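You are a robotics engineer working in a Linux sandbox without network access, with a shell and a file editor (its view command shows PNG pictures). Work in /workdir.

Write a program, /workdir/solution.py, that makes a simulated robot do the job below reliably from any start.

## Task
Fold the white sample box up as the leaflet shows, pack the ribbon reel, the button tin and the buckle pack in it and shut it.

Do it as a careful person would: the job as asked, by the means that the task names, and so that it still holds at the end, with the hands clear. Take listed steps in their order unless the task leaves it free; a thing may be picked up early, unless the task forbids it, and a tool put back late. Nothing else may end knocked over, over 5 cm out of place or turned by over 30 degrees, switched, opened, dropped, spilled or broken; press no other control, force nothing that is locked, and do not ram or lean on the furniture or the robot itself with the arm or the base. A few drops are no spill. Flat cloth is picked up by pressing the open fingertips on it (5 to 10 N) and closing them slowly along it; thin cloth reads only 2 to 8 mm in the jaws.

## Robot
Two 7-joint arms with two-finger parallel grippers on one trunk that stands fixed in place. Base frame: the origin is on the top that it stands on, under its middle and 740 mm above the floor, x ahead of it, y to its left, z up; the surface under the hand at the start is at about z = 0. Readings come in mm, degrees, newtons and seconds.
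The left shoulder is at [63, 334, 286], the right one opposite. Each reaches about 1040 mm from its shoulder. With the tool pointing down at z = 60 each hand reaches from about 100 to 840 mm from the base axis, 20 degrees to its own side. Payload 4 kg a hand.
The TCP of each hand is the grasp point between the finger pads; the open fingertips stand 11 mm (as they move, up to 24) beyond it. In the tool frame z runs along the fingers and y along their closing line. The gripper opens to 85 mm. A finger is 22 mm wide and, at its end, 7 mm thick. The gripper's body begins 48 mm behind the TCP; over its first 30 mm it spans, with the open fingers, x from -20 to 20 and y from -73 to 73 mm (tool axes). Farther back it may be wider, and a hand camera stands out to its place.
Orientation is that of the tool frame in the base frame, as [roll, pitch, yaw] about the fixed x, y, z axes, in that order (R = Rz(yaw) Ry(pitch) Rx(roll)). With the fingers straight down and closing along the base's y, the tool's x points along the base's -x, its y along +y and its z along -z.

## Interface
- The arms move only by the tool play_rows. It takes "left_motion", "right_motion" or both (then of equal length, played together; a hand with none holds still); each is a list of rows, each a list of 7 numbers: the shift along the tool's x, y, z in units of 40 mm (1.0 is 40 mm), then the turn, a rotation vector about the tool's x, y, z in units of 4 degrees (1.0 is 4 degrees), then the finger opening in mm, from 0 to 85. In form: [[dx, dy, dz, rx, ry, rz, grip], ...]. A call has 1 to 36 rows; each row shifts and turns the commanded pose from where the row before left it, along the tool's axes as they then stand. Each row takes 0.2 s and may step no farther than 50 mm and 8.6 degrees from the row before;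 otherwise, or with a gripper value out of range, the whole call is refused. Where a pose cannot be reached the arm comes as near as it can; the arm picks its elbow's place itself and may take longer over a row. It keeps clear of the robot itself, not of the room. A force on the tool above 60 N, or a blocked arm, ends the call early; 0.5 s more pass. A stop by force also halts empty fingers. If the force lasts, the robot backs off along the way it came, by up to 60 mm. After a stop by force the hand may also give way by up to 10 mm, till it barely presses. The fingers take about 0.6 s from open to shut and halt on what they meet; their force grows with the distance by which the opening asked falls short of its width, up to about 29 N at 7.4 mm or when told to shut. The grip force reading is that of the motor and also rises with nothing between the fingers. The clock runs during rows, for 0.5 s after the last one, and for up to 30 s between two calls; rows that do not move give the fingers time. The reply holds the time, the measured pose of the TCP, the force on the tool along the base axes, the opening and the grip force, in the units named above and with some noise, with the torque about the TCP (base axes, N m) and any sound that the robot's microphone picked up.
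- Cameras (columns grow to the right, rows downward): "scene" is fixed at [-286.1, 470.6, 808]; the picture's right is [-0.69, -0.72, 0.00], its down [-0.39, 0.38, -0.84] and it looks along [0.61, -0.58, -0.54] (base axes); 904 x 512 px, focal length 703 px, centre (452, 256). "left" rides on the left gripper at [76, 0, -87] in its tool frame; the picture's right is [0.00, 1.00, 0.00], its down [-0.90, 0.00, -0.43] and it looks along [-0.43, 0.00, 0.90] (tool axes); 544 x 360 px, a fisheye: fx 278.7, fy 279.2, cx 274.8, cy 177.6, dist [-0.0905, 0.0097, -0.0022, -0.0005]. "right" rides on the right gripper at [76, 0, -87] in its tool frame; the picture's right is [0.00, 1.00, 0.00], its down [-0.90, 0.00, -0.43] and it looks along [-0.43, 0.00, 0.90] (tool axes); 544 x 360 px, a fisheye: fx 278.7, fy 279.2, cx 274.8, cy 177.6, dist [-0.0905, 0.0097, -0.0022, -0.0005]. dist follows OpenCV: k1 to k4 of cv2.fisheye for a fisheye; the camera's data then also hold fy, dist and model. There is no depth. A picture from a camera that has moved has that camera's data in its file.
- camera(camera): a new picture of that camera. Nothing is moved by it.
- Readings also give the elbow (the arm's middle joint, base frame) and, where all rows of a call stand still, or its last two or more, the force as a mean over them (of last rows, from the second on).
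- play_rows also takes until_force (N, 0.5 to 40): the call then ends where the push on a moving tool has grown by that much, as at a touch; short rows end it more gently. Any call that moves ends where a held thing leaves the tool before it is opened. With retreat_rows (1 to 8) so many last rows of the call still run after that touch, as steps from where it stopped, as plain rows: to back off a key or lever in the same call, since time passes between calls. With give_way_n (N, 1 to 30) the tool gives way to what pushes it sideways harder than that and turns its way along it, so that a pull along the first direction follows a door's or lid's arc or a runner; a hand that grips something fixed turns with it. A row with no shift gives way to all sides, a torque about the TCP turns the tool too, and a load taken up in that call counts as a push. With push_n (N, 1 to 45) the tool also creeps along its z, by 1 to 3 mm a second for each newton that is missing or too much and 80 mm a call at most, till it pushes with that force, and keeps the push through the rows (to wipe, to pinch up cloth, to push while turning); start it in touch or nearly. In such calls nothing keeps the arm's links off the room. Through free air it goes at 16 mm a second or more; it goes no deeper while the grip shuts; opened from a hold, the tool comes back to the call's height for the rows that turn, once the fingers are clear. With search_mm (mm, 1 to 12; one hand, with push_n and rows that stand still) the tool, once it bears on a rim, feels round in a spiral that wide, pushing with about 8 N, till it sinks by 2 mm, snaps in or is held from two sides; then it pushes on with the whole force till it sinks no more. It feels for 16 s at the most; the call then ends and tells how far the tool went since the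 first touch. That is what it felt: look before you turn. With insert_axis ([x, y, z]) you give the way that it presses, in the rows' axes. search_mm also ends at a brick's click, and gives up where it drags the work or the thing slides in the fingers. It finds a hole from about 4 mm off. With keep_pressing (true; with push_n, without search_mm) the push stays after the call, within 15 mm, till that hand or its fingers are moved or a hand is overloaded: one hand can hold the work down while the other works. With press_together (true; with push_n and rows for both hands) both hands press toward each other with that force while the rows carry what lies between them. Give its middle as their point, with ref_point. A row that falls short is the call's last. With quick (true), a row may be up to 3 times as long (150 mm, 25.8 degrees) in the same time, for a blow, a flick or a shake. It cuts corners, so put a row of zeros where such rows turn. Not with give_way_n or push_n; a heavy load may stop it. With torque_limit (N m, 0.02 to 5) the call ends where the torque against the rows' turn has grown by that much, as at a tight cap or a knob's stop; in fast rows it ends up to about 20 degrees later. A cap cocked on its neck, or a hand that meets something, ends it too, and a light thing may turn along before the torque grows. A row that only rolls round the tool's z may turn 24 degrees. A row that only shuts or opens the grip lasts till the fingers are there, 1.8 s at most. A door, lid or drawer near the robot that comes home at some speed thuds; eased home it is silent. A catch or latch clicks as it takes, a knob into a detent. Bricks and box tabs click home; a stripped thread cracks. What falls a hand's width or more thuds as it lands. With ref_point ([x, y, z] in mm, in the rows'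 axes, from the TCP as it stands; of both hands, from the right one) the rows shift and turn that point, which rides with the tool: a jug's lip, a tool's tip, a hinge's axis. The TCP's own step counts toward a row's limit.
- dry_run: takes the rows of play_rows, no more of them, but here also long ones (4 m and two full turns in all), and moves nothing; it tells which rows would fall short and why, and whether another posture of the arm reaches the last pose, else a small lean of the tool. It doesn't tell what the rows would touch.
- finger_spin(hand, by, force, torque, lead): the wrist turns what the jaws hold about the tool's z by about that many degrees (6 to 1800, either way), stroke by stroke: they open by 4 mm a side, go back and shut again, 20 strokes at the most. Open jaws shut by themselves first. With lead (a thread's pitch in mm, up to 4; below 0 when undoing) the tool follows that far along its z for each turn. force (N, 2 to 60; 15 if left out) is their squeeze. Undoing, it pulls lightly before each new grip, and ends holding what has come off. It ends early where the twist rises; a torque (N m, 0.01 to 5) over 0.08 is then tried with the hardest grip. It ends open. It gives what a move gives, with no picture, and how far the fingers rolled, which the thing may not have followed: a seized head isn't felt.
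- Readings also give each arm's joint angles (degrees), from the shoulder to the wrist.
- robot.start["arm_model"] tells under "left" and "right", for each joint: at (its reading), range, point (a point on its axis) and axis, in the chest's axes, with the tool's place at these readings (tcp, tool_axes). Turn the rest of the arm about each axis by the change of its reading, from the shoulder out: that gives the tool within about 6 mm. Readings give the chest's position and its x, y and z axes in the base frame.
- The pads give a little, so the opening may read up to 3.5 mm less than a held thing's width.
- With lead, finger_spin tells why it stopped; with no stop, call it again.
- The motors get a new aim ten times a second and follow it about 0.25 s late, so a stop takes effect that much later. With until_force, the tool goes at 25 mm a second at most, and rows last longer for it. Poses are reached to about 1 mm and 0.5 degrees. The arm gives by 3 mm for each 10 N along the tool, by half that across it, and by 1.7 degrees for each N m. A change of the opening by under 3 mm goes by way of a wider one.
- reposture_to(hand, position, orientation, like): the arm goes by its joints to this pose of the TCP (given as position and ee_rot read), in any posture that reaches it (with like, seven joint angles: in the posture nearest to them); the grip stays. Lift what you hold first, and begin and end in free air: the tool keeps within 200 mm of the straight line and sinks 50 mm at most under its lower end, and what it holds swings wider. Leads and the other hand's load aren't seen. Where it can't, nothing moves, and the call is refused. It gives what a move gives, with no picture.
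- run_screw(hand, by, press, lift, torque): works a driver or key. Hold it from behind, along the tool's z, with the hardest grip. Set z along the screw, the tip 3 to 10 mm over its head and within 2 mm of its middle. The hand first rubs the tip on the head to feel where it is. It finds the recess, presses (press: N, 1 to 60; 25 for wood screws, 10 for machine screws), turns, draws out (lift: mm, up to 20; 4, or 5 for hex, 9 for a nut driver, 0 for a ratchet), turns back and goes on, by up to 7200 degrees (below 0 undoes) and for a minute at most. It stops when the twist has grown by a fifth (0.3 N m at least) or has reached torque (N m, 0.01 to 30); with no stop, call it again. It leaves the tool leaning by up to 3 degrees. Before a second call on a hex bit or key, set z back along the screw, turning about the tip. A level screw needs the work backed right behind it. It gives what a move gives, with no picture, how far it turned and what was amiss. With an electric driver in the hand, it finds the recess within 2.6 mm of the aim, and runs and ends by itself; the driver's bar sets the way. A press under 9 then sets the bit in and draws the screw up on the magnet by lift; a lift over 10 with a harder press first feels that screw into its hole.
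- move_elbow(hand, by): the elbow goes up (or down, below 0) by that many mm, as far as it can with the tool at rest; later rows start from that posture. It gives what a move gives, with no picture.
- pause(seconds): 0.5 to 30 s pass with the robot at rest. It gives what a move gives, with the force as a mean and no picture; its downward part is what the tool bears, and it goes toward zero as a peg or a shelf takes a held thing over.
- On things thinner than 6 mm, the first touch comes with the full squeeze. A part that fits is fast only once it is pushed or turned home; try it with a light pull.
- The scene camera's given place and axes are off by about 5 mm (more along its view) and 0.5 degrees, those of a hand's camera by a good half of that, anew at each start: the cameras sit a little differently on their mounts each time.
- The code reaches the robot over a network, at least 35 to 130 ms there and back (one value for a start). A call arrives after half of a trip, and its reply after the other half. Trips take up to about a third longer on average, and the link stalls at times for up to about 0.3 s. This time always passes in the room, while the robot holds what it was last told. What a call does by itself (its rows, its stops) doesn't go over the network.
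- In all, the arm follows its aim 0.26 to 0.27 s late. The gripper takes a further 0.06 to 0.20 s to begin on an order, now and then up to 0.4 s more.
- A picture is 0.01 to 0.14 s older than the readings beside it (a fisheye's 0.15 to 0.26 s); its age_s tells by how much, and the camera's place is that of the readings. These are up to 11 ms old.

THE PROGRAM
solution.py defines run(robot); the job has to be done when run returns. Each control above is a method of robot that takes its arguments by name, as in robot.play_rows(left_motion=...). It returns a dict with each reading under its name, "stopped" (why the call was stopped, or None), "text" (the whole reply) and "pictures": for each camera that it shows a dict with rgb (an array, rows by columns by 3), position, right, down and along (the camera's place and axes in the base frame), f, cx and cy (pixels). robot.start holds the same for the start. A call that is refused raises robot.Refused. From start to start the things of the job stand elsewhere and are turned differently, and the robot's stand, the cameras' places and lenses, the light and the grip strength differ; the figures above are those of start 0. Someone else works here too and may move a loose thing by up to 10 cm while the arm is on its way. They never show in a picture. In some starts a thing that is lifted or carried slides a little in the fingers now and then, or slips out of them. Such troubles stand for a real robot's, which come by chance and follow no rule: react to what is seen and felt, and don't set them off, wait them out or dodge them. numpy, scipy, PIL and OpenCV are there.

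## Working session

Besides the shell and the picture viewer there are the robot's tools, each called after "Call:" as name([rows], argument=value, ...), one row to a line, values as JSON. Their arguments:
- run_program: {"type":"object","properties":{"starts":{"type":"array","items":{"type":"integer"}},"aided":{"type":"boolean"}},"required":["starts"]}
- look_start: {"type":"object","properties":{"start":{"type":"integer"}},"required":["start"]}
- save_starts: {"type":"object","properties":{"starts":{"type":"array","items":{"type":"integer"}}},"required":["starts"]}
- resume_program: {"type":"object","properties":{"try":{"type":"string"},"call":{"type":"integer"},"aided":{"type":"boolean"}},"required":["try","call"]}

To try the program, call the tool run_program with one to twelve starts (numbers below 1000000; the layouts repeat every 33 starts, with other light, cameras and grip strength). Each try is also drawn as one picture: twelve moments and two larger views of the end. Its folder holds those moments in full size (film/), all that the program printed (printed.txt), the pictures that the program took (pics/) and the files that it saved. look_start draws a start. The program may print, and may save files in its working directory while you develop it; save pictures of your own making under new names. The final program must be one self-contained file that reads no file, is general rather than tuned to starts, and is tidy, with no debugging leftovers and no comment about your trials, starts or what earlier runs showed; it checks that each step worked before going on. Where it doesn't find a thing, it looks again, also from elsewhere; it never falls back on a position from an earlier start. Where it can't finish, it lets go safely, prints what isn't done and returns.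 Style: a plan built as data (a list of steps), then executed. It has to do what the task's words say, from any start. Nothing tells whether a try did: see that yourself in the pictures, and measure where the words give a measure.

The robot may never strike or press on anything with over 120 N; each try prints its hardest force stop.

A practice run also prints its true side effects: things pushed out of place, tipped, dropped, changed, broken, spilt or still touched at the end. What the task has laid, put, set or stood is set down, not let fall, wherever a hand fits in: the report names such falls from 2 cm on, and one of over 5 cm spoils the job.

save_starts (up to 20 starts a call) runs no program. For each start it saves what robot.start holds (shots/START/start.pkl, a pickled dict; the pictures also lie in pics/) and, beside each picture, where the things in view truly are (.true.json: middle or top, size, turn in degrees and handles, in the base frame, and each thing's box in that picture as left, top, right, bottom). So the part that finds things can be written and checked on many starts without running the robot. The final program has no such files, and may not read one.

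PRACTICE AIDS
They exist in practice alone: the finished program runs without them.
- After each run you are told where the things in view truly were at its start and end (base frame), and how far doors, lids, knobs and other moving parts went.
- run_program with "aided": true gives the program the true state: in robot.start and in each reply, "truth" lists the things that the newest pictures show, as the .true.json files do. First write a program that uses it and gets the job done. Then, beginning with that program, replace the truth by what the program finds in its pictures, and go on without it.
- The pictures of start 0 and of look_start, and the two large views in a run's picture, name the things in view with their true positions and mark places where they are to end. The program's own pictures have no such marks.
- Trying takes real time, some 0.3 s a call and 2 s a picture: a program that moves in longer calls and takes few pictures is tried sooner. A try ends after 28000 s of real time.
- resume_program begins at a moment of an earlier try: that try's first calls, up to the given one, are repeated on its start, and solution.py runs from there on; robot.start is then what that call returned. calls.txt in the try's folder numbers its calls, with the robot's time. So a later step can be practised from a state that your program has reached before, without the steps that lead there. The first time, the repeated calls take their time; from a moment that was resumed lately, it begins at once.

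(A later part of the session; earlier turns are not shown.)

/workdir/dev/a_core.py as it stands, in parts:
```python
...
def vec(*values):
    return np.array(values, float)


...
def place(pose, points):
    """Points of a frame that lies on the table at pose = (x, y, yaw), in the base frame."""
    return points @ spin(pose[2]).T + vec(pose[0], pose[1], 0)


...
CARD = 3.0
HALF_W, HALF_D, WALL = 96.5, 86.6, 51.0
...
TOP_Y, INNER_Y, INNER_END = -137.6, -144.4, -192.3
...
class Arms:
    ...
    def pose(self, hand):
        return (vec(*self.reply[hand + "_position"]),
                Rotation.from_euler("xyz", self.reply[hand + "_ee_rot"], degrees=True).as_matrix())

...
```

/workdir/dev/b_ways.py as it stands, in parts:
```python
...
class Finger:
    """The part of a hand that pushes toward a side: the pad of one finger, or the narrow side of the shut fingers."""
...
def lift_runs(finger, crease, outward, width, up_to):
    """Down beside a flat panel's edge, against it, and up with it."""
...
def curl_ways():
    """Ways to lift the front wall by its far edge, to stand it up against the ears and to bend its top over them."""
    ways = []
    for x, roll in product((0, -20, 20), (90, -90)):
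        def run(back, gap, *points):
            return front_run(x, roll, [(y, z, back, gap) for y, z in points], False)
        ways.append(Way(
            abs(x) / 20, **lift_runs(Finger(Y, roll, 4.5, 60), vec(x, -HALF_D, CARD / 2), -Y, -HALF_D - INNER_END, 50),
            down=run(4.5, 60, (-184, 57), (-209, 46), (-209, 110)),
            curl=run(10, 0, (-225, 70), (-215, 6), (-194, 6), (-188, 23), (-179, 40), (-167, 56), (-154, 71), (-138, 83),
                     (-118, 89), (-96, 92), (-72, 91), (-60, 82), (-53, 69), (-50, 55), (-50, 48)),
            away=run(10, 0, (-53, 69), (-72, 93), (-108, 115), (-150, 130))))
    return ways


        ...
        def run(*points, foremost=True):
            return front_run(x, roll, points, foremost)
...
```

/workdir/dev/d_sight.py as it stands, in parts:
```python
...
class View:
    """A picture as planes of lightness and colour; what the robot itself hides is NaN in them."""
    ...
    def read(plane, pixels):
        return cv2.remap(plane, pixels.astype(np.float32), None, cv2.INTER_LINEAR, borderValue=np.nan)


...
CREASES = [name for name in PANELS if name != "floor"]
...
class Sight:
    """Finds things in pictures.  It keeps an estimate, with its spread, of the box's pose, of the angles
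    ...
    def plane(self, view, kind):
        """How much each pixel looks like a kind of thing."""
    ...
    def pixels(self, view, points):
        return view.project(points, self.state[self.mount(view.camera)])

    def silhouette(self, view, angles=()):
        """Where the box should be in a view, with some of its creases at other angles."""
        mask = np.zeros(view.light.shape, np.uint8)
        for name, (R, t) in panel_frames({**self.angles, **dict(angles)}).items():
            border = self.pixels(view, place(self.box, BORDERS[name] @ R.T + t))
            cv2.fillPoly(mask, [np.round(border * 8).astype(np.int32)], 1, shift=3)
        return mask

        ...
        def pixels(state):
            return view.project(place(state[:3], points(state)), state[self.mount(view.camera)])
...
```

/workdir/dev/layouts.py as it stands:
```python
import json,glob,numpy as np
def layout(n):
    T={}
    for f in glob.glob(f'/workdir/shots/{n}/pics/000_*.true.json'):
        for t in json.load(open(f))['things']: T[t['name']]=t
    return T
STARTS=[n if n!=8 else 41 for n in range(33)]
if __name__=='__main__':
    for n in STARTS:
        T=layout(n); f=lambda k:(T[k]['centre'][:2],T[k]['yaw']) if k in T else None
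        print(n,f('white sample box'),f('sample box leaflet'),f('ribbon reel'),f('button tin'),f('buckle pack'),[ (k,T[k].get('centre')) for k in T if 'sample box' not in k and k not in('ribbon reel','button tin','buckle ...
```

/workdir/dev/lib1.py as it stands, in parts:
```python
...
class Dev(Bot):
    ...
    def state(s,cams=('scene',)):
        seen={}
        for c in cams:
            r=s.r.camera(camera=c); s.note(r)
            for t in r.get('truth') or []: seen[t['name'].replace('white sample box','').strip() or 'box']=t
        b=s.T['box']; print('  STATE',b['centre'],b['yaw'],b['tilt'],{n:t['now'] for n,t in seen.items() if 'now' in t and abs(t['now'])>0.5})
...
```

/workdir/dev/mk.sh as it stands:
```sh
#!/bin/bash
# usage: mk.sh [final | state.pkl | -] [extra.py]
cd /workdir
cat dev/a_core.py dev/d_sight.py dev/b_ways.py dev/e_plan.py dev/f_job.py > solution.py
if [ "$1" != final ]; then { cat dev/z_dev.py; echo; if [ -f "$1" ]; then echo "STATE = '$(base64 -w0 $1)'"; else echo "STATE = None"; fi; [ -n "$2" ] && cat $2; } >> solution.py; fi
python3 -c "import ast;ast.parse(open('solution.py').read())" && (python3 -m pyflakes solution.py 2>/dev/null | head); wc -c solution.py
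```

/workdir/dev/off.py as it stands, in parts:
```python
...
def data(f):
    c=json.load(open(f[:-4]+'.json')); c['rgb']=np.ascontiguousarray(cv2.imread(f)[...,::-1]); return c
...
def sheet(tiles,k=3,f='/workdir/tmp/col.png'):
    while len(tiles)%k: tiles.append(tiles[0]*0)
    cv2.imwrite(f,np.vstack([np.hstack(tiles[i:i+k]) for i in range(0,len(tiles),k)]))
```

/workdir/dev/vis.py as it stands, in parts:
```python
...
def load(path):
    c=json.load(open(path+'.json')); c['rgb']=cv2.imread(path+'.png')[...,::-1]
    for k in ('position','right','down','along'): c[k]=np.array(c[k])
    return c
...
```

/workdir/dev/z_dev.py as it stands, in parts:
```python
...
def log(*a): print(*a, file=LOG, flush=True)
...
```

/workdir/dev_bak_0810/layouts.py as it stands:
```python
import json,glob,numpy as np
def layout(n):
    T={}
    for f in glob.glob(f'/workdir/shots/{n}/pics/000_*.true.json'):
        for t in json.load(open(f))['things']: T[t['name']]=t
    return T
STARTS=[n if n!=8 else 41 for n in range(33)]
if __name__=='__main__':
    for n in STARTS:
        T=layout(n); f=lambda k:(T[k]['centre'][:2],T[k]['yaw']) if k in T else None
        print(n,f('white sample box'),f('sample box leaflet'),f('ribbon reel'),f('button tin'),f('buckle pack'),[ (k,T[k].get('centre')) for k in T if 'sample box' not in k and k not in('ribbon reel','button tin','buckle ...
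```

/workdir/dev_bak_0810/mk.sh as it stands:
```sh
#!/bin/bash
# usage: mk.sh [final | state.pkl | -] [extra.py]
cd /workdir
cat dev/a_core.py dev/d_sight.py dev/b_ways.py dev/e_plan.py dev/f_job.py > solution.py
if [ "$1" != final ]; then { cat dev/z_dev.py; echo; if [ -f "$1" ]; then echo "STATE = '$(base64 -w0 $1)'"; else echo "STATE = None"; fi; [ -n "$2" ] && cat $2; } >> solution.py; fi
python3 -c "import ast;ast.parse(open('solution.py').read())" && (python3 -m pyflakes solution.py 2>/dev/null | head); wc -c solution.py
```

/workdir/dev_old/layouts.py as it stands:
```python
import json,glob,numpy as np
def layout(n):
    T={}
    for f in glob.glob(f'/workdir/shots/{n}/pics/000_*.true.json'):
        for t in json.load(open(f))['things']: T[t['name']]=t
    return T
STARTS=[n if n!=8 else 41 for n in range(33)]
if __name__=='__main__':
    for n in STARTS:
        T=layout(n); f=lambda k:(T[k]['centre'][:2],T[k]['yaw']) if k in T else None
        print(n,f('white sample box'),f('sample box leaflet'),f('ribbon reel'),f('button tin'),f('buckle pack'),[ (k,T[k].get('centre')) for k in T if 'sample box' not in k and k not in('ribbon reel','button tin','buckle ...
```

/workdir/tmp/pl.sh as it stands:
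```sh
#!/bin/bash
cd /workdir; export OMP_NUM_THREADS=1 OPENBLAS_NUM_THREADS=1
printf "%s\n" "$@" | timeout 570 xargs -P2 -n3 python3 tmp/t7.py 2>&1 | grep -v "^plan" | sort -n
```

```bash
cd /workdir/dev; python3 - <<'EOF'
s = open("b_ways.py").read()
s = s.replace('''            abs(x) / 20, **lift_runs(Finger(Y, roll, 4.5, 60), vec(x, -HALF_D, CARD / 2), -Y, -HALF_D - INNER_END, 50),
            down=run(4.5, 60, (-184, 57), (-209, 46), (-209, 110)),
            curl=run(10, 0, (-225, 70),''', '''            abs(x) / 20, above=run(4.5, 60, (-209, 100)),
            **lift_runs(Finger(Y, roll, 4.5, 60), vec(x, -HALF_D, CARD / 2), -Y, -HALF_D - INNER_END, 50),
            down=run(4.5, 60, (-184, 57), (-209, 46), (-209, 130)),
            curl=run(10, 0, (-225, 100),''')
open("b_ways.py", "w").write(s)
EOF
cd /workdir; dev/mk.sh -; time tmp/pl.sh 0 3 2 9 10 14 | cut -c1-260
```

```text
98373 solution.py
0 46s rs1 >>R10 ls1 lfe1 rbe1 rfe1 lbe1 f1 f1 rw2 lw2 f2 l0 b1 rr2 bt2 bp0 l1
2 21s rs3 >>L6 ls1 rbe1 lfe1 rfe1 >>L35L4 lbe1 f2 >>L7 f2 f1 rw1 >>L8 lw2 l1 b0 rr2 bt2 bp2 l1
3 18s ls2 >>L4 rs1 rfe1 lbe2 >>L22 lfe1 rbe2 f3 f2 >>R12 lw1 f1 rw2 l0 b0 rr2 bt0 bp2 l1
9 13s ls2 >>L19 rs3 rbe1 lbe2 >>R32R6 lfe1 rfe2 f1 f1 f1 rw4 >>R9 lw2 l1 b0 rr2 bt2 bp2 l1
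10 29s >>R3 rs2 >>L21 ls1 rfe1 rbe1 lbe2 >>R22 lfe3 f3 f2 >>R31L7 f2 rw2 >>R7 lw2 l0 b0 rr0 bt2 bp6 l1
14 27s rs4 >>L18 ls1 rfe1 lfe1 >>L33 rbe1 lbe3 f3 >>L32 f2 f2 lw2 >>R6 rw6 l3 b5 rr2 bt0 bp0 >>L4 l2
real	1m30.592s
user	2m39.550s
sys	0m2.759s
```

Call:
run_program(starts=[33,36,35,42], aided=true)

```text
start 33: the program ran to its end; ended at 685 s after 456 calls; force stops 0; side effects: none; picture: runs/059_start33/film.png
truly, at the start (base frame, mm): white sample box middle [462.0, -267.0, 2.0], turned 12.0 degrees; ribbon reel middle [793.0, -621.0, 19.0], turned 44.0 degrees; white sample box inside top [461.0, -265.0, 3.0], turned 12.0 degrees; button tin middle [735.0, -559.0, 18.0], turned 44.0 degrees; buckle pack middle [667.0, -488.0, 18.0], turned 44.0 degrees; sample box leaflet middle [281.0, -534.0, 133.0], turned 152.0 degrees; white sample box left front ear middle [366.0, -402.0, 2.0], turned to -0.0 degrees (shut 90.0, open 0.0); white sample box left side middle [342.0, -292.0, 2.0], turned to 0.0 degrees (shut 90.0, open 0.0); white sample box right lid wing middle [525.0, -26.0, 2.0], turned to 0.0 degrees (shut 90.0, open 0.0); white sample box wall top middle [491.0, -405.0, 2.0], turned to -0.0 degrees (shut 90.0, open 0.0); white sample box inner wall middle [497.0, -433.0, 2.0], turned to -0.0 degrees (shut 90.0, open 0.0); white sample box front wall middle [485.0, -377.0, 2.0], turned to -0.0 degrees (shut 90.0, open 0.0); white sample box right back ear middle [558.0, -132.0, 2.0], turned to 0.0 degrees (shut 90.0, open 0.0); white sample box lid middle [416.0, -52.0, 2.0], turned to -0.0 degrees (shut 90.0, open 0.0); white sample box lid flap middle [395.0, 48.0, 2.0], turned to 0.0 degrees (shut 90.0, open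 0.0); white sample box back wall middle [438.0, -157.0, 2.0], turned to -0.0 degrees (shut 90.0, open 0.0)
truly, at the end (base frame, mm): white sample box middle [434.0, -80.0, 2.0], turned 60.0 degrees; ribbon reel middle [793.0, -621.0, 19.0], turned 44.0 degrees; white sample box inside top [432.0, -79.0, 3.0], turned 60.0 degrees; button tin middle [735.0, -559.0, 18.0], turned 44.0 degrees; buckle pack middle [667.0, -488.0, 18.0], turned 44.0 degrees; white sample box inner wall middle [516.0, -128.0, 60.0], turned to 45.4 degrees (shut 90.0, open 0.0); white sample box wall top middle [536.0, -139.0, 44.0], turned to 54.5 degrees (shut 90.0, open 0.0); white sample box right front ear middle [540.0, -64.0, 27.0], turned to 87.6 degrees (shut 90.0, open 0.0); white sample box right side middle [482.0, 3.0, 27.0], turned to 90.5 degrees (shut 90.0, open 0.0); white sample box front wall middle [523.0, -132.0, 21.0], turned to 50.2 degrees (shut 90.0, open 0.0); white sample box right lid wing middle [298.0, 129.0, 2.0], turned to 0.0 degrees (shut 90.0, open 0.0); white sample box left front ear middle [473.0, -180.0, 27.0], turned to 87.6 degrees (shut 90.0, open 0.0); white sample box right back ear middle [393.0, 23.0, 27.0], turned to 82.0 degrees (shut 90.0, open 0.0); white sample box lid middle [244.0, 31.0, 2.0], turned to -0.2 degrees (shut 90.0, open 0.0); white sample box left side middle [385.0, -163.0, 27.0], turned to 90.5 degrees (shut 90.0, open 0.0); white sample box lid flap middle [156.0, 82.0, 2.0], turned to 0.0 degrees (shut 90.0, open 0.0)
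truly, parts that move: white sample box left front ear turns from 90 (shut) to 0 (open) degrees: -0 at the start, -75.7 to 143.6 on the way, 87.6 at the end; white sample box left side turns from 90 (shut) to 0 (open) degrees: 0 at the start, 0 to 160.1 on the way, 90.5 at the end; white sample box right lid wing turns from 90 (shut) to 0 (open) degrees: 0 at the start, 0 to 0.1 on the way, 0 at the end; white sample box wall top turns from 90 (shut) to 0 (open) degrees: -0 at the start, -1 to 97.2 on the way, 54.5 at the end; white sample box inner wall turns from 90 (shut) to 0 (open) degrees: -0 at the start, -0.9 to 81.8 on the way, 45.4 at the end; white sample box front wall turns from 90 (shut) to 0 (open) degrees: -0 at the start, -0 to 90.6 on the way, 50.2 at the end; white sample box right back ear turns from 90 (shut) to 0 (open) degrees: 0 at the start, -76.4 to 145.5 on the way, 82 at the end; white sample box lid turns from 90 (shut) to 0 (open) degrees: -0 at the start, -0.5 to -0 on the way, -0.2 at the end
Stopped: the front has not stayed where it should.  Not done: lock: front, fold: left wing, fold: right wing, fold: flap, swing up: lid, stand up: back, pack: ribbon reel, pack: button tin, pack: buckle pack, shut: lid.
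calls 456 t685 cpu68 slides 1 maxerr 2.2; 232:frontl:the inner wall does not go down; 277:frontl:the front has not stayed where it should; 320:frontl:the front has not stayed where it should; 362:frontl:the front has not stayed where it should; 407:frontl:the front has not stayed where it should; 451:frontl:the front has not stayed where it should

start 36: the program ran to its end; ended at 673 s after 500 calls; force stops 1, the hardest at 60 N; side effects: none; picture: runs/059_start36/film.png
truly, at the start (base frame, mm): white sample box middle [295.0, 423.0, 2.0], turned 140.0 degrees; ribbon reel middle [529.0, 639.0, 19.0], turned -120.0 degrees; white sample box inside top [294.0, 422.0, 3.0], turned 140.0 degrees; button tin middle [602.0, 596.0, 18.0], turned -120.0 degrees; buckle pack middle [687.0, 546.0, 18.0], turned -120.0 degrees; white sample box inner wall middle [404.0, 552.0, 2.0], turned to -0.0 degrees (shut 90.0, open 0.0); white sample box wall top middle [386.0, 531.0, 2.0], turned to -0.0 degrees (shut 90.0, open 0.0); sample box leaflet middle [533.0, 175.0, 133.0], turned -138.0 degrees; white sample box front wall middle [368.0, 509.0, 2.0], turned to -0.0 degrees (shut 90.0, open 0.0); white sample box left front ear middle [461.0, 430.0, 2.0], turned to -0.0 degrees (shut 90.0, open 0.0); trimmings board middle [611.0, 591.0, 5.0], turned -120.0 degrees; white sample box right front ear middle [274.0, 588.0, 2.0], turned to -0.0 degrees (shut 90.0, open 0.0); white sample box left lid wing middle [237.0, 181.0, 2.0], turned to 0.0 degrees (shut 90.0, open 0.0); white sample box left side middle [388.0, 344.0, 2.0], turned to 0.0 degrees (shut 90.0, open 0.0); white sample box left back ear middle [316.0, 259.0, 2.0], turned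 to 0.0 degrees (shut 90.0, open 0.0); white sample box right side middle [202.0, 502.0, 2.0], turned to 0.0 degrees (shut 90.0, open 0.0)
truly, at the end (base frame, mm): white sample box middle [483.0, 473.0, 10.0], turned -54.0 degrees; ribbon reel middle [588.0, 695.0, 19.0], turned -113.0 degrees; white sample box inside top [484.0, 474.0, 12.0], turned -54.0 degrees; buckle pack middle [808.0, 586.0, 9.0], turned 156.0 degrees; sample box leaflet middle [533.0, 175.0, 133.0], turned -138.0 degrees; white sample box inner wall middle [379.0, 395.0, 74.0], turned to -0.3 degrees (shut 90.0, open 0.0); white sample box left side middle [425.0, 550.0, 40.0], turned to 88.8 degrees (shut 90.0, open 0.0); white sample box left front ear middle [374.0, 477.0, 35.0], turned to 87.2 degrees (shut 90.0, open 0.0); white sample box wall top middle [385.0, 400.0, 47.0], turned to 25.8 degrees (shut 90.0, open 0.0); white sample box left back ear middle [513.0, 579.0, 44.0], turned to 80.2 degrees (shut 90.0, open 0.0); white sample box right front ear middle [453.0, 365.0, 30.0], turned to 84.2 degrees (shut 90.0, open 0.0); white sample box front wall middle [399.0, 412.0, 25.0], turned to 50.9 degrees (shut 90.0, open 0.0); white sample box right side middle [540.0, 392.0, 32.0], turned to 86.2 degrees (shut 90.0, open 0.0); white sample box right back ear middle [594.0, 466.0, 39.0], turned to 82.4 degrees (shut 90.0, open 0.0); white sample box back wall middle [574.0, 539.0, 17.0], turned to 1.7 degrees (shut 90.0, open 0.0); white sample box left lid wing middle [597.0, 693.0, 33.0], turned to 0.2 degrees (shut 90.0, open 0.0)
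truly, parts that move: white sample box inner wall turns from 90 (shut) to 0 (open) degrees: -0 at the start, -11 to 12.5 on the way, -0.3 at the end; white sample box wall top turns from 90 (shut) to 0 (open) degrees: -0 at the start, -0 to 84.5 on the way, 25.8 at the end; white sample box front wall turns from 90 (shut) to 0 (open) degrees: -0 at the start, -0 to 90.7 on the way, 50.9 at the end; white sample box left front ear turns from 90 (shut) to 0 (open) degrees: -0 at the start, -75.1 to 152.7 on the way, 87.2 at the end; white sample box right front ear turns from 90 (shut) to 0 (open) degrees: -0 at the start, -77.8 to 141.3 on the way, 84.2 at the end; white sample box left lid wing turns from 90 (shut) to 0 (open) degrees: 0 at the start, 0 to 0.2 on the way, 0.2 at the end; white sample box left side turns from 90 (shut) to 0 (open) degrees: 0 at the start, 0 to 159.9 on the way, 88.8 at the end; white sample box left back ear turns from 90 (shut) to 0 (open) degrees: 0 at the start, -75.1 to 143.3 on the way, 80.2 at the end
Stopped: the box is not to be seen as it should be.  Not done: fold: left wing, fold: right wing, fold: flap, swing up: lid, stand up: back, pack: ribbon reel, pack: button tin, pack: buckle pack, shut: lid.
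calls 500 t673 cpu71 slides 2 maxerr 319.3; 240:lwf:the box is not to be seen as it should b; 258:rwf:the box is not to be seen as it should b; 276:flapf:the box is not to be seen as it should b; 292:lwf:the box is not to be seen as it should b; 309:rwf:the box is not to be seen as it should b; 327:flapf:the box is not to be seen as it should b; 344:lwf:the box is not to be seen as it should b; 361:rwf:the box is not to be seen as it should b

start 35: the program ran to its end; ended at 890 s after 686 calls; force stops 0; side effects: none; picture: runs/059_start35/film.png
truly, at the start (base frame, mm): white sample box middle [184.0, 99.0, 2.0], turned -10.0 degrees; ribbon reel middle [252.0, -173.0, 19.0], turned 81.0 degrees; white sample box inside top [184.0, 101.0, 3.0], turned -10.0 degrees; button tin middle [168.0, -160.0, 18.0], turned 81.0 degrees; buckle pack middle [72.0, -145.0, 18.0], turned 81.0 degrees; white sample box right side middle [305.0, 78.0, 2.0], turned to 0.0 degrees (shut 90.0, open 0.0); white sample box right back ear middle [324.0, 189.0, 2.0], turned to 0.0 degrees (shut 90.0, open 0.0); white sample box right front ear middle [285.0, -32.0, 2.0], turned to -0.0 degrees (shut 90.0, open 0.0); white sample box right lid wing middle [333.0, 299.0, 2.0], turned to 0.0 degrees (shut 90.0, open 0.0); white sample box back wall middle [203.0, 210.0, 2.0], turned to -0.0 degrees (shut 90.0, open 0.0); white sample box front wall middle [165.0, -11.0, 2.0], turned to -0.0 degrees (shut 90.0, open 0.0); white sample box wall top middle [160.0, -40.0, 2.0], turned to -0.0 degrees (shut 90.0, open 0.0)
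truly, at the end (base frame, mm): white sample box middle [245.0, 451.0, 2.0], turned -167.0 degrees; ribbon reel middle [252.0, -173.0, 19.0], turned 81.0 degrees; white sample box inside top [246.0, 450.0, 3.0], turned -167.0 degrees; button tin middle [168.0, -160.0, 18.0], turned 81.0 degrees; buckle pack middle [72.0, -145.0, 18.0], turned 81.0 degrees; white sample box inner wall middle [225.0, 544.0, 56.0], turned to 53.5 degrees (shut 90.0, open 0.0); white sample box wall top middle [219.0, 567.0, 44.0], turned to 54.7 degrees (shut 90.0, open 0.0); white sample box lid flap middle [315.0, 138.0, 14.0], turned to 0.1 degrees (shut 90.0, open 0.0); white sample box lid middle [293.0, 237.0, 9.0], turned to -1.8 degrees (shut 90.0, open 0.0); white sample box right side middle [151.0, 430.0, 27.0], turned to 90.8 degrees (shut 90.0, open 0.0); white sample box left lid wing middle [403.0, 259.0, 9.0], turned to 0.0 degrees (shut 90.0, open 0.0); white sample box left side middle [339.0, 472.0, 27.0], turned to 90.8 degrees (shut 90.0, open 0.0); white sample box right lid wing middle [184.0, 210.0, 9.0], turned to 0.1 degrees (shut 90.0, open 0.0); white sample box right back ear middle [198.0, 351.0, 27.0], turned to 81.5 degrees (shut 90.0, open 0.0); white sample box left back ear middle [331.0, 381.0, 27.0], turned to 81.7 degrees (shut 90.0, open 0.0); white sample box back wall middle [270.0, 342.0, 4.0], turned to 4.5 degrees (shut 90.0, open 0.0)
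truly, parts that move: white sample box right side turns from 90 (shut) to 0 (open) degrees: 0 at the start, 0 to 160 on the way, 90.8 at the end; white sample box right back ear turns from 90 (shut) to 0 (open) degrees: 0 at the start, -75.4 to 147.3 on the way, 81.5 at the end; white sample box right front ear turns from 90 (shut) to 0 (open) degrees: -0 at the start, -75.4 to 145.8 on the way, 87.9 at the end; white sample box right lid wing turns from 90 (shut) to 0 (open) degrees: 0 at the start, 0 to 0.1 on the way, 0.1 at the end; white sample box back wall turns from 90 (shut) to 0 (open) degrees: -0 at the start, -0.1 to 24.6 on the way, 4.5 at the end; white sample box front wall turns from 90 (shut) to 0 (open) degrees: -0 at the start, -0.1 to 90.3 on the way, 49.3 at the end; white sample box wall top turns from 90 (shut) to 0 (open) degrees: -0 at the start, -0.8 to 97.2 on the way, 54.7 at the end; white sample box left side turns from 90 (shut) to 0 (open) degrees: 0 at the start, 0 to 160.4 on the way, 90.8 at the end
Stopped: the front has not stayed where it should.  Not done: lock: front, fold: left wing, fold: right wing, fold: flap, swing up: lid, stand up: back, pack: ribbon reel, pack: button tin, pack: buckle pack, shut: lid.
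calls 686 t890 cpu61 slides 3 maxerr 20.4; 46:rsf:the right side has not stayed where it s; 314:frontc:the front wall's edge keeps slipping off; 392:frontc:the front wall's edge keeps slipping off; 508:frontl:the front has not stayed where it should; 531:frontl:the inner wall does not go down; 557:frontl:the inner wall does not go down; 589:frontl:the inner wall does not go down; 632:frontl:the front has not stayed where it should

start 42: the program ran to its end; ended at 540 s after 381 calls; force stops 1, the hardest at 60 N; side effects: none; picture: runs/059_start42/film.png
truly, at the start (base frame, mm): white sample box middle [162.0, -148.0, 2.0], turned -165.0 degrees; ribbon reel middle [256.0, 178.0, 19.0], turned 105.0 degrees; white sample box inside top [163.0, -149.0, 3.0], turned -165.0 degrees; button tin middle [174.0, 156.0, 18.0], turned 105.0 degrees; buckle pack middle [79.0, 131.0, 18.0], turned 105.0 degrees; sample box leaflet middle [522.0, -162.0, 133.0], turned -110.0 degrees; white sample box left back ear middle [310.0, -223.0, 2.0], turned to 0.0 degrees (shut 90.0, open 0.0); white sample box left side middle [280.0, -115.0, 2.0], turned to 0.0 degrees (shut 90.0, open 0.0); teal t-shirt middle [528.0, 304.0, 36.0]; sample basket middle [520.0, 300.0, 30.0], turned -90.0 degrees; white sample box left lid wing middle [329.0, -332.0, 2.0], turned to 0.0 degrees (shut 90.0, open 0.0); white sample box left front ear middle [250.0, -7.0, 2.0], turned to -0.0 degrees (shut 90.0, open 0.0); white sample box back wall middle [192.0, -256.0, 2.0], turned to -0.0 degrees (shut 90.0, open 0.0); trimmings board middle [164.0, 154.0, 5.0], turned 105.0 degrees; white sample box lid middle [220.0, -359.0, 2.0], turned to 0.0 degrees (shut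 90.0, open 0.0); white sample box front wall middle [132.0, -39.0, 2.0], turned to -0.0 degrees (shut 90.0, open 0.0)
truly, at the end (base frame, mm): white sample box middle [267.0, -468.0, 2.0], turned 21.0 degrees; ribbon reel middle [256.0, 178.0, 19.0], turned 105.0 degrees; white sample box inside top [266.0, -466.0, 3.0], turned 21.0 degrees; button tin middle [174.0, 156.0, 18.0], turned 105.0 degrees; buckle pack middle [79.0, 131.0, 18.0], turned 105.0 degrees; white sample box inner wall middle [307.0, -572.0, 67.0], turned to -0.8 degrees (shut 90.0, open 0.0); white sample box wall top middle [310.0, -581.0, 41.0], turned to 66.5 degrees (shut 90.0, open 0.0); sample box leaflet middle [522.0, -162.0, 133.0], turned -110.0 degrees; white sample box front wall middle [304.0, -566.0, 20.0], turned to 44.4 degrees (shut 90.0, open 0.0); white sample box left front ear middle [234.0, -570.0, 26.0], turned to 88.2 degrees (shut 90.0, open 0.0); white sample box right front ear middle [359.0, -523.0, 26.0], turned to 88.2 degrees (shut 90.0, open 0.0); white sample box right lid wing middle [292.0, -220.0, 2.0], turned to 0.1 degrees (shut 90.0, open 0.0); white sample box left side middle [177.0, -502.0, 27.0], turned to 91.4 degrees (shut 90.0, open 0.0); white sample box right side middle [356.0, -434.0, 27.0], turned to 91.5 degrees (shut 90.0, open 0.0); white sample box lid flap middle [153.0, -167.0, 2.0], turned to 0.1 degrees (shut 90.0, open 0.0); white sample box lid middle [189.0, -263.0, 2.0], turned to -0.0 degrees (shut 90.0, open 0.0)
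truly, parts that move: white sample box left back ear turns from 90 (shut) to 0 (open) degrees: 0 at the start, -78.9 to 146.8 on the way, 82.1 at the end; white sample box left side turns from 90 (shut) to 0 (open) degrees: 0 at the start, 0 to 161.2 on the way, 91.4 at the end; white sample box left lid wing turns from 90 (shut) to 0 (open) degrees: 0 at the start, 0 to 0.1 on the way, 0.1 at the end; white sample box left front ear turns from 90 (shut) to 0 (open) degrees: -0 at the start, -78.8 to 147 on the way, 88.2 at the end; white sample box back wall turns from 90 (shut) to 0 (open) degrees: -0 at the start, -0.5 to 0.5 on the way, 0 at the end; white sample box lid turns from 90 (shut) to 0 (open) degrees: 0 at the start, -0.5 to 0.3 on the way, -0 at the end; white sample box front wall turns from 90 (shut) to 0 (open) degrees: -0 at the start, -0 to 90.5 on the way, 44.4 at the end; white sample box wall top turns from 90 (shut) to 0 (open) degrees: -0 at the start, -1.3 to 124.6 on the way, 66.5 at the end
Stopped: the inner wall does not go down.  Not done: lock: front, fold: left wing, fold: right wing, fold: flap, swing up: lid, stand up: back, pack: ribbon reel, pack: button tin, pack: buckle pack, shut: lid.
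calls 381 t540 cpu38 slides 2 maxerr 8.1; 258:frontl:the front has not stayed where it should; 285:frontl:the inner wall does not go down; 310:frontl:the inner wall does not go down; 324:frontl:the box is not to be seen as it should b; 349:frontl:the inner wall does not go down; 375:frontl:the inner wall does not go down
```

```bash
cd /workdir; cat > dev/seg.sh <<'EOF'
#!/bin/bash
# seg.sh run_suffix from_pattern n [drop pattern]
d=$(ls -d /workdir/runs/*$1 | tail -1)
awk "/$2/,0" $d/log.txt | grep -vE "${4:-let_go|go<hover|come_down|park|stay<hold|hold<begin}" | sed -E 's/<work_through//; s/\[ +/[/g; s/ +/ /g; s/ t[0-9]+\]/]/; s/\. / /g; s/\.\]/]/g; s/ sd\[[^]]*\]//; s/stopped in row/row/; s/; the commanded pose.*one//' | cut -c1-${W:-170} | head -${3:-40}
EOF
chmod +x dev/seg.sh; dev/seg.sh 059_start33 "== curl" 62; echo; dev/seg.sh 059_start36 "== curl" 50
```

```text
== curl: front at call 157, box [440.5 -83.5 59.9]
 likeliest {} true {'front': 0, 'top': 0, 'inner': 0}
 fit@165 share 0.79 n520 moved[-1.1 -0 -0.1] ERR[1.4 0.4 -0.2] 
 likeliest {} true {'front': 0, 'top': 0, 'inner': 0}
 fit@174 share 0.79 n417 moved[0.3 -0.1 0 ] ERR[0.7 0.3 -0.1] 
 [175] begin<curl R[0.7 -180.6 121.6] F[-0.4 -0.8 0.2] g60 H37 | 
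 [176] reach<lift_edge R[0.6 -170.5 24.2] F[0.2 -0.3 0.4] g60 H36 | 
 [177] reach<lift_edge R[-0.4 -171.2 24.7] F[-0 1.5 0.3] g60 H36 | 
 [178] touch<lift_edge R[-0.4 -171.2 21.7] F[-0.1 0.3 0.4] g60 H36 touch | 
 [179] lift_edge<curl R[0.1 -163 21.9] F[1 -7.4 -0.2] g61 H36 | 
 [180] lift_edge<curl R[-0.5 -120.1 101.7] F[0.2 -0.3 -0.8] g60 H37 | 
 [181] pause<curl R[-0.2 -120.3 101.5] F[-0 0.1 0.1] g60 H37 | 
 [182] curl R[0.7 -179.8 151.3] F[0.6 -0.1 -1 ] g60 H36 | 
 likeliest {} true {'front': 1, 'top': 0, 'inner': 0}
 fit@185 share 0.81 n376 moved[-0.2 -0.1 0 ] ERR[1.5 0.2 -0.1] 
 [186] reach<lift_edge R[-0.4 -171.3 25.7] F[0.5 0.2 -0.4] g60 H37 | 
 [187] reach<lift_edge R[0.5 -170.2 25.1] F[0.1 0.4 -0.1] g60 H35 | 
 [188] reach<lift_edge R[-0.3 -171 25.2] F[0.6 0.7 0.7] g60 H36 | 
 [189] touch<lift_edge R[-0.4 -171.1 21.5] F[-0.3 -0.2 0.2] g60 H36 touch | 
 [190] lift_edge<curl R[-0.3 -163.5 21.6] F[0.7 -5.7 0.6] g60 H36 | 
 [191] lift_edge<curl R[-0.4 -163.1 21.1] F[0.6 -7.2 -0.6] g60 H36 | 
 [192] lift_edge<curl R[-1 -119.8 100 ] F[-0.2 0.6 0.3] g60 H37 | 
 [193] pause<curl R[-0.6 -120.7 100.4] F[-0.1 -0.1 0.1] g60 H37 | 
 [194] curl R[-0.3 -178.9 151.1] F[-0.8 -0.1 -0.8] g60 H37 | 
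 likeliest {} true {'front': 1, 'top': -1, 'inner': -1}
 fit@197 share 0.80 n383 moved[-0 -0 0] ERR[1.5 0.1 -0.1] 
 [198] reach<lift_edge R[-0 -169.9 24.8] F[-0.1 0.9 0.3] g60 H37 | 
 [199] reach<lift_edge R[0.6 -171.6 25.4] F[0.9 0.6 -1 ] g60 H37 | 
 [200] reach<lift_edge R[-0.6 -171.2 24.3] F[0.2 0.5 0.1] g60 H36 | 
 [201] touch<lift_edge R[-0.9 -171.2 21.8] F[0.1 -0.5 0 ] g60 H36 touch | 
 [202] lift_edge<curl R[-0.2 -163.4 21.9] F[1.5 -7.1 0.3] g61 H36 | 
 [203] lift_edge<curl R[0 -121.1 102.1] F[0.1 -0.1 -0.1] g60 H36 | 
 [204] pause<curl R[-0 -121 101.9] F[0 0.1 -0 ] g60 H37 | 
 [205] curl R[0.1 -181.2 151.4] F[0.7 -0.2 0.2] g60 H36 | 
 likeliest {} true {'front': 1, 'top': 0, 'inner': 0}
 fit@208 share 0.82 n380 moved[-0.2 -0.1 -0 ] ERR[1.3 0.1 -0.1] 
 [209] reach<lift_edge R[-0.4 -169.8 25 ] F[0.7 -0.4 0.2] g60 H37 | 
 [210] reach<lift_edge R[-0.1 -171.1 25.8] F[0.5 -0.3 0.9] g60 H37 | 
 [211] touch<lift_edge R[-0.3 -171.3 21.6] F[0.5 -0.2 -0.7] g60 H37 touch | 
 [212] lift_edge<curl R[-0.6 -163.5 21.9] F[1.3 -6.2 0.7] g61 H37 | 
 [213] lift_edge<curl R[-1 -163.1 21.2] F[0.5 -6.4 1.2] g61 H36 | 
 [214] lift_edge<curl R[-0.9 -163 21.1] F[0.2 -9.1 1.9] g61 H37 | 
 [215] lift_edge<curl R[-0.6 -122.2 102.1] F[-1.5 -3.2 2.4] g61 H38 | ls=87 top=14 inner=12 front=39
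 [216] pause<curl R[-0.5 -122.3 102.2] F[-1.2 -4.1 2.6] g61 H37 | 
 [217] curl R[0.2 -177.7 148.4] F[-0.9 -0.5 -1.3] g60 H37 | top=1 inner=1 front=17
 likeliest {'front': 16, 'top': 0, 'inner': 0} true {'front': 17, 'top': 1, 'inner': 1}
 fit@220 share 0.79 n349 moved[-0.8 0.4 0 ] ERR[0.5 0.5 -0.1] 
 [221] curl R[1 -52.3 75 ] F[-0.8 -0.2 4.3] g0 H37 | lfe=95 top=84 inner=12 front=91 rfe=94
 [222] pause<let_set R[1.2 -52.3 74.3] F[-0.2 -0.5 4 ] g0 H37 | ls=89 top=87 inner=10
 [223] let_set<curl R[-1.2 -156.7 152.7] F[-1.2 -0.6 0.7] g0 H37 | lfe=86 top=48 inner=1 front=50 rfe=86
 favours 0.85
 likeliest {'front': 90, 'top': 90, 'inner': 90} true {'front': 50, 'top': 48, 'inner': 1}
 fit@226 share 0.55 n460 moved[0.9 -0.5 0.1] ERR[1.5 -0.1 -0 ] front:90/50 top:92/48 inner:91/1
== lock: front at call 226, box [439.5 -84.1 60 ]
 likeliest {} true {'front': 50, 'top': 48, 'inner': 1}
 fit@230 share 0.55 n527 moved[-0 0.4 0.1] ERR[1.4 0.3 0 ] front:91/50 top:92/48 inner:91/1
 [231] begin<lock R[1.9 -178.2 129.8] F[1 -0.8 0.8] g51 H37 | 
 [232] lock R[-1.1 -79.6 77.2] F[0.3 1.5 5.1] g34 H38 touch | lfe=88 top=93 inner=15 front=70 rfe=88 rs=90
!! lock: Trouble the inner wall does not go down
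 [233] release R[-1.6 -80.7 108.5] F[-0 -0.7 0.3] g34 H36 | top=54 inner=6 front=55
 likeliest {'front': 50, 'top': 25, 'inner': 50} true {'front': 50, 'top': 51, 'inner': 6}
 fit@241 share 0.71 n698 moved[-1.4 -0.2 -0.2] ERR[1 0.2 -0.2] top:24/51 inner:49/6

== curl: front at call 177, box [273.5 292.3 -43.8]
 likeliest {} true {'front': 0, 'top': 1, 'inner': 0}
 fit@183 share 0.84 n375 moved[-1.6 -4.2 0.1] ERR[-0.1 0.1 -0.7] 
 likeliest {} true {'front': 0, 'top': 1, 'inner': 0}
 fit@192 share 0.79 n420 moved[0.4 0.1 0.1] ERR[0.3 0.2 -0.6] 
 [193] begin<curl R[-0.9 -180.7 120.7] F[-0.1 0.1 1.3] g60 H38 | 
 [194] reach<lift_edge R[0.3 -170.7 25.7] F[-0.3 0.2 -0.5] g60 H38 | 
 [195] touch<lift_edge R[0.5 -170.7 21.5] F[0.9 -0.1 0.8] g60 H37 touch | 
 [196] lift_edge<curl R[0.7 -163.3 20.8] F[0.1 -7.5 2.8] g62 H37 | 
 [197] lift_edge<curl R[0.8 -122.4 102.2] F[-0.8 -4.9 3.9] g61 H37 | inner=12 top=13 front=40 rfe=82 rs=86
 [198] pause<curl R[0.9 -122.4 102.2] F[0.1 -4.4 3.2] g61 H37 | 
 [199] curl R[0.2 -180.3 149.5] F[-0.1 -0.2 -0.5] g60 H37 | inner=1 top=1 front=17 rfe=80
 likeliest {'front': 16, 'top': 0, 'inner': 0} true {'front': 17, 'top': 1, 'inner': 1}
 fit@202 share 0.82 n348 moved[0.1 0.1 -0 ] ERR[0.4 -0.7 -0.6] 
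 [203] curl R[0.6 -51.3 76 ] F[-0.8 -0.8 4.6] g0 H38 | inner=12 top=82 front=91 lfe=96 rfe=97 rs=88
 [204] pause<let_set R[0.6 -51.3 75.5] F[-0.3 -1.1 4.5] g0 H37 | inner=11 top=84
 [205] let_set<curl R[0 -155.7 151.5] F[-0.1 -0.1 -0.7] g0 H37 | inner=1 top=47 front=50 lfe=88 rfe=86
 favours 0.86
 likeliest {'front': 65, 'top': 53, 'inner': 25} true {'front': 50, 'top': 47, 'inner': 1}
 fit@208 share 0.52 n466 moved[0.3 -0.1 0.1] ERR[-0.4 -0.8 -0.5] front:67/50 top:54/47 inner:25/1
== lock: front at call 208, box [272.6 288.2 -43.5]
 likeliest {'front': 65, 'top': 53, 'inner': 50} true {'front': 50, 'top': 47, 'inner': 1}
 fit@212 share 0.59 n591 moved[-0 0.2 0 ] ERR[-0.4 -0.5 -0.5] front:71/50 top:55/47 inner:50/1
 [213] begin<lock R[-0.9 -179.4 131.4] F[-0.3 1 -0.1] g51 H37 | 
 [214] lock R[-0.7 -71.4 52.7] F[0.9 -2.5 11.2] g34 H37 | inner=-2 top=33 front=89 lfe=90 rfe=90
 [215] lock R[-0.7 -77.1 53.7] F[4.6 -4.7 41.8] g31 H36 | inner=-4 front=86
 [216] set_gap<lock R[-0.7 -82.4 58.3] F[0.4 -2.5 -0.2] g30 H37 | inner=-1 top=27 front=79
 [217] lock R[1.4 -85.6 85 ] F[-0.3 -1.5 1.1] g30 H38 | top=35 front=71
 [218] lock R[0.7 -83.4 88.2] F[3.2 -9.1 4.9] g3 H37 | inner=-11 top=12 front=91 lfe=93 rfe=92
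 [219] touch<lock R[0.7 -84.9 88 ] F[0.6 -2.8 1.2] g3 H37 touch | inner=-8 top=10 lfe=90 rfe=90
 [220] stay<lock R[0.6 -83.5 88.1] F[3.8 -7.6 18.8] g3 H37 | inner=-10
 [221] lock R[0.6 -85.7 89.3] F[-0.8 -2.1 -5.8] g3 H38 | inner=-6 front=88
 [222] lock R[-35.6 -80.7 87.6] F[13 -9.2 -2.5] g6 H39 | inner=-8 top=8 front=90 box[260 304 -54]
 [223] touch<lock R[-35.7 -81.6 87.8] F[0.7 -3.9 0.1] g6 H40 touch | 
 [224] stay<lock R[-35.2 -80.3 87.8] F[4.3 -8.5 18.7] g6 H39 | 
 [225] lock R[-33.9 -82.6 88.3] F[1.8 -2.5 -5.8] g6 H39 | inner=-6 front=88
 [226] lock R[-8.1 -81.1 89.1] F[-2 -1.4 -1.5] g3 H8 STOP row 3 (left hand): the force on the tool passed its limit at 60 N (the readings are from after the | inner=-1 to
 [227] touch<lock R[-8.9 -82.3 84.9] F[0.3 -1.1 0.2] g3 H2 touch | top=23
 [228] stay<lock R[-10.4 -82.7 66.8] F[1.4 -5.9 11.6] g3 H1 | inner=3 top=52 front=36 rfe=84 box[297 327 -44]
 [229] lock R[-8.5 -80.1 82.6] F[-0.9 2.9 -0.5] g3 H8 | top=40 front=45 back=3 box[295 324 -44] tilt3
 [230] lock R[-6.7 -76 114.5] F[-0.8 13.8 -18.5] g3 H38 | inner=6 top=30 front=40 back=12 tilt12
 favours 0.91
 likeliest {} true {'front': 41, 'top': 30, 'inner': 6}
 fit@233 share 0.28 n382 moved[-5.1 -5 1.5] ERR[-27.5 -39.5 1 ] front:85/41 top:90/30 inner:90/6 back:-0/12 rfe:90/84
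== fold: left wing at call 233, box [272.6 288.5 -43.5]
 fit@240 share 0.04 n594 moved[1.1 2.2 0.6] ERR[-204.4 -186.3 13.1] front:90/50 top:90/22 inner:90/-2
 search moved [54 -92 7.3]
 fit@240 share 0.05 n569 moved[-0.2 -0.4 0.1] ERR[-151.7 -280.9 19.9] front:90/50 top:90/22 inner:90/-2
!! fold: Trouble the box is not to be seen as it should be
 [241] release L[-553.8 277.6 300.4] F[0.2 -0 0.1] g0 | tilt17
```

```bash
cd /workdir; ls runs/059_start33/pics | sed -n '1,6p'; cat tmp/q.py | head -40; cat tmp/sheet.py
```

```text
000_left.json
000_left.png
000_right.json
000_right.png
000_scene.json
000_scene.png
exec(open('/workdir/dev/off.py').read())
PLAN=make_plan(); final={k:a for s in PLAN if s.stage<7 for k,a in s.result.items()}; card=raised(final)
def cl(w,pts): 
    d=(cKDTree(pts).query(w.centres)[0]-HAND_RADII).min(0); return f"{d.min():.0f}({d.argmin()})"
for a,b,c in ((44,-9,40),):
    print('slots',a,b,c)
    S={"ribbon reel": vec(-a, b, CARD), "button tin": vec(a, b, CARD), "buckle pack": vec(0, c, CARD)}
    th=np.vstack([thing_points(k,vec(*S[k][:2],90),3) for k in list(S)[:2]])
    for lean in (0,-18,18,-34,34):
        print(' ',lean,'reel',*[cl(grip_way(S['ribbon reel'],y,lean,60),card) for y in (0,45,90,135,180,225,270,315)],' pack',*[cl(grip_way(S['buckle pack'],y,lean,g),card)+'/'+cl(grip_way(S['buckle pack'],y,lean,g),th) for y,g in ((0,50),(90,83),(270,83))])
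import sys,glob,cv2,numpy as np
fs=[f for a in sys.argv[2:] for f in sorted(glob.glob(a))]
k=int(sys.argv[1])
ims=[cv2.resize(cv2.imread(f),(544,360) if 'scene' not in f else (544,308)) for f in fs]
ims=[np.pad(i,((0,360-len(i)),(0,0),(0,0))) for i in ims]
for i,f in zip(ims,fs): cv2.putText(i,f.split('/')[-1][:-4],(5,15),0,0.5,(0,255,255),1)
while len(ims)%k: ims.append(ims[0]*0)
cv2.imwrite('/workdir/tmp/sheet.png',np.vstack([np.hstack(ims[i:i+k]) for i in range(0,len(ims),k)]))
```

```bash
cd /workdir; cat dev/off.py; ls runs/059_start33/pics | grep png | awk 'NR>=55 && NR<=100' | tr '\n' ' '; python3 - <<'EOF'
import pickle
L = pickle.load(open('/workdir/runs/059_start33/looks.pkl','rb'))
print([(l['count'], l['calls']) for l in L if 215 < l['count'] < 245])
EOF
cat tmp/t6.py | head -30
```

```text
"""offline harness"""
import sys,glob,json,pickle,time,re; sys.path.insert(0,'/workdir/dev')
from layouts import *
for f in ('a_core','d_sight','b_ways','e_plan'): exec(open(f'/workdir/dev/{f}.py').read())
np.set_printoptions(precision=1,suppress=True,linewidth=200)
def data(f):
    c=json.load(open(f[:-4]+'.json')); c['rgb']=np.ascontiguousarray(cv2.imread(f)[...,::-1]); return c
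CAM_AT=vec(76,0,-87); CAM_AX=np.array([[0,1,0],[-0.903,0,-0.43],[-0.43,0,0.903]])
def tool_of(c):
    R=np.array([c[k] for k in ('right','down','along')]).T@CAM_AX
    return vec(*c['position'])-R@CAM_AT,R
def balls_of(tools,gap=85):
    out=[FIXED_BALLS]
    for h,(p,R) in tools.items():
        out.append(np.c_[arm_centres(h,hand_centres(p[None],R[None],gap),posture(h,p[None],R[None])[1])[0],ARM_RADII])
    return np.vstack(out)
def survey_views(n):
    fs=sorted(glob.glob(f'/workdir/runs/048_start{n}/pics/*.png')); cs=[(f[:-4].split('_')[-1],data(f)) for f in fs]
    tools={h:tool_of(c) for h,c in cs[:2]}; views=[]
    for i,(h,c) in enumerate(cs):
        if i==3: tools['right']=tool_of(cs[6][1])
        if h in HANDS: tools[h]=tool_of(c)
        views.append(View(h,c,balls_of(tools)))
    return views
def true_pose(T):
    b=T['white sample box']; pts=[(vec(0,0),vec(*b['centre'][:2]))]
    for k,(x,y) in {'lid':(0,219.05),'lid flap':(0,322),'inner wall':(0,-169.5),'right side':(122.25,0),'left side':(-122.25,0),'front wall':(0,-112.1),'back wall':(0,112.1),'wall top':(0,-141)}.items():
        if 'white sample box '+k in T: pts.append((vec(x,y),vec(*T['white sample box '+k]['centre'][:2])))
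    a,c=(np.array(v) for v in zip(*pts)); A=(a-a.mean(0))@vec(1,0)+1j*((a-a.mean(0))@vec(0,1)); C=(c-c.mean(0))@np.array([1,1j])
    yaw=np.degrees(np.angle((C*A.conj()).sum())) if len(a)>2 else b['yaw']
    return vec(*(c.mean(0)-spin(yaw)[:2,:2]@a.mean(0)),yaw)
def diff(a,b): return vec(a[0]-b[0],a[1]-b[1],wrap(a[2]-b[2]))
SURVEYS=(33,34,35,36,38,42,43,47,49,50,55,64)
ROOMS=(0,1,2,3,5,9,10,14,16,17,22,31)
def load_room(n):
    d=pickle.load(open(f'/workdir/tmp/room{n}.pkl','rb')); return Room(d['table'],d['leaflet'],d['board'],d['clutter']),d
def draw_room(room,boxes=(),label='',scale=3.0,pts=()):
    nx,ny=int(800/scale),int(460/scale)
    G=place(room.table,np.mgrid[-nx:nx,-ny:ny,:1][...,0].transpose(1,2,0)*scale)
    im=np.dstack([room.look_up(room.plan,G),room.look_up(room.space,G+20*Z),room.look_up(room.space,G+120*Z)]).transpose(1,0,2)[::-1]
    im=np.ascontiguousarray((np.clip(im,0,8)*20+70).astype(np.uint8))
    px=lambda p:(unplace(room.table,p)[...,:2]/scale*vec(1,-1)+vec(nx,ny))
    cv2.polylines(im,[px(place(room.table,np.c_[TABLE,np.zeros(4)])).astype(np.int32)],True,(0,0,0))
    for h in HANDS:
        cv2.circle(im,tuple(px(SHOULDER[h]).astype(int)),int(715/scale),(0,140,0) if h=='left' else (160,0,160)); cv2.putText(im,h[0].upper(),tuple(px(SHOULDER[h]).astype(int)+[-5,5]),0,0.5,(255,255,255),2)
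    cv2.arrowedLine(im,tuple(px(vec(0,0,0)).astype(int)),tuple(px(vec(120,0,0)).astype(int)),(0,0,0))
    for pose,col in boxes:
        for name,(*_,o) in PANELS.items(): cv2.polylines(im,[px(place(pose,np.c_[o,np.zeros(len(o))])).astype(np.int32)],True,col,2 if name=='floor' else 1)
    for p,col in pts: cv2.circle(im,tuple(px(vec(p[0],p[1],0)).astype(int)),1,col,-1)
    cv2.putText(im,label,(5,ny*2-6),0,0.55,(0,0,255),2)
    return im
def sheet(tiles,k=3,f='/workdir/tmp/col.png'):
    while len(tiles)%k: tiles.append(tiles[0]*0)
    cv2.imwrite(f,np.vstack([np.hstack(tiles[i:i+k]) for i in range(0,len(tiles),k)]))
154_scene.png 159_left.png 160_right.png 161_scene.png 168_left.png 169_right.png 170_scene.png 175_left.png 176_right.png 177_scene.png 184_left.png 185_right.png 186_scene.png 193_left.png 194_right.png 195_scene.png 204_left.png 205_right.png 206_scene.png 216_left.png 217_right.png 218_scene.png 227_left.png 228_right.png 229_scene.png 239_left.png 240_right.png 241_scene.png 245_left.png 246_right.png 247_scene.png 249_left.png 250_right.png 251_scene.png 260_left.png 262_right.png 263_scene.png 266_left.png 267_right.png 268_scene.png 276_left.png 277_right.png 278_scene.png 298_left.png 299_right.png 300_scene.png [(220, [218, 219, 220]), (226, [224, 225, 226]), (230, [228, 229, 230]), (241, [238, 240, 241])]
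exec(open('/workdir/dev/off.py').read()); exec(open('/workdir/dev/stages.py').read())
t=time.time(); S=stages(); print(time.time()-t,[(n,len(w),len(h)) for n,w,h in S])
tiles=[]
for n in ROOMS:
    room,d=load_room(n); t0=time.time()
    print(n,d['box'],[f"{pair_up(w,h,d['box'],room)[0]:.1f}" for _,w,h in S],f"{time.time()-t0:.1f}s")
    tiles.append(draw_room(room,[(d['box'],(0,0,0))],str(n)))
sheet(tiles)
```

```bash
cd /workdir; sed -n '214,232p' runs/059_start33/calls.txt | cut -c1-110; ls runs/059_start33/pics | grep -c png; grep -c camera runs/059_start33/calls.txt; ls runs/059_start33/pics | grep png | head -60 | tr '\n' ' '
```

```text
214 315.9 s play_rows
215 318.1 s play_rows
216 321.7 s pause
217 323.1 s play_rows
218 323.6 s camera
219 323.7 s camera
220 323.8 s camera
221 328.8 s play_rows
222 333.4 s pause
223 334.9 s play_rows
224 335.4 s camera
225 335.5 s camera
226 335.6 s camera
227 337.2 s play_rows
228 337.7 s camera
229 337.8 s camera
230 337.9 s camera
231 339.4 s play_rows
232 345.8 s play_rows
148
145
000_left.png 000_right.png 000_scene.png 005_left.png 008_left.png 010_left.png 013_right.png 015_right.png 018_right.png 019_scene.png 022_left.png 023_right.png 024_scene.png 032_left.png 034_right.png 035_scene.png 051_left.png 052_right.png 053_scene.png 060_left.png 061_right.png 062_scene.png 071_left.png 072_right.png 073_scene.png 077_left.png 078_right.png 079_scene.png 088_left.png 089_right.png 090_scene.png 104_left.png 105_right.png 106_scene.png 108_left.png 109_right.png 110_scene.png 116_left.png 117_right.png 118_scene.png 123_left.png 124_right.png 125_scene.png 132_left.png 133_right.png 134_scene.png 140_left.png 141_right.png 142_scene.png 144_left.png 145_right.png 146_scene.png 152_left.png 153_right.png 154_scene.png 159_left.png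 160_right.png 161_scene.png 168_left.png 169_right.png 
```

```bash
cd /workdir; cat >> dev/off.py <<'EOF'
def run_dir(suffix): return sorted(glob.glob(f'/workdir/runs/*{suffix}'))[-1]
def look_files(d):
    calls=[int(l.split()[0]) for l in open(d+'/calls.txt') if 'camera' in l]
    fs=[f for f in sorted(glob.glob(d+'/pics/*.png'),key=lambda f:int(f.split('/')[-1].split('_')[0])) if '/000_' not in f]
    return dict(zip(calls[-len(fs):],fs))
def load_looks(suffix):
    d=run_dir(suffix); return d,pickle.load(open(d+'/looks.pkl','rb')),look_files(d)
def views_of(l,files): return [View(c,data(files[k]),b) for c,k,b in zip(l['cams'],l['calls'],l['balls'])]
def sight_of(l,true=False):
    s=Sight(); s.state,s.spread,s.table_green=l['state'].copy(),l['spread'].copy(),l['green']
    if true:
        for n in CREASES:
            if n in l['T']: s.state[3+CREASES.index(n)]=l['T'][n]['now']
    return s
EOF
cat > tmp/lk.py <<'EOF'
exec(open('/workdir/dev/off.py').read())
tiles=[]
for arg in sys.argv[1:]:
    suf,c=arg.split('@'); d,L,files=load_looks(suf); l=[l for l in L if l['count']==int(c)][0]; s=sight_of(l,True)
    for v,k in zip(views_of(l,files),l['calls']):
        im=cv2.imread(files[k]); pl=s.plane(v,'card'); m=s.silhouette(v)
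        p=np.dstack([np.nan_to_num(pl)*90+128]*3).astype(np.uint8); p[v.hidden]=(90,0,0)
        cs,_=cv2.findContours(m,cv2.RETR_LIST,cv2.CHAIN_APPROX_NONE); cv2.drawContours(p,cs,-1,(0,0,255),1)
        if v.camera=='scene':
            c=s.pixels(v,place(s.box,vec(0,40,0)[None]))[0].astype(int); x,y=np.clip(c[0]-200,0,904-400),np.clip(c[1]-132,0,512-265)
            im,p=(cv2.resize(a[y:y+265,x:x+400],(544,360)) for a in (im,p))
        tiles.append(np.vstack([im,p]))
sheet(tiles)
EOF
python3 tmp/lk.py 059_start33@226
```

```text
(no output)
```

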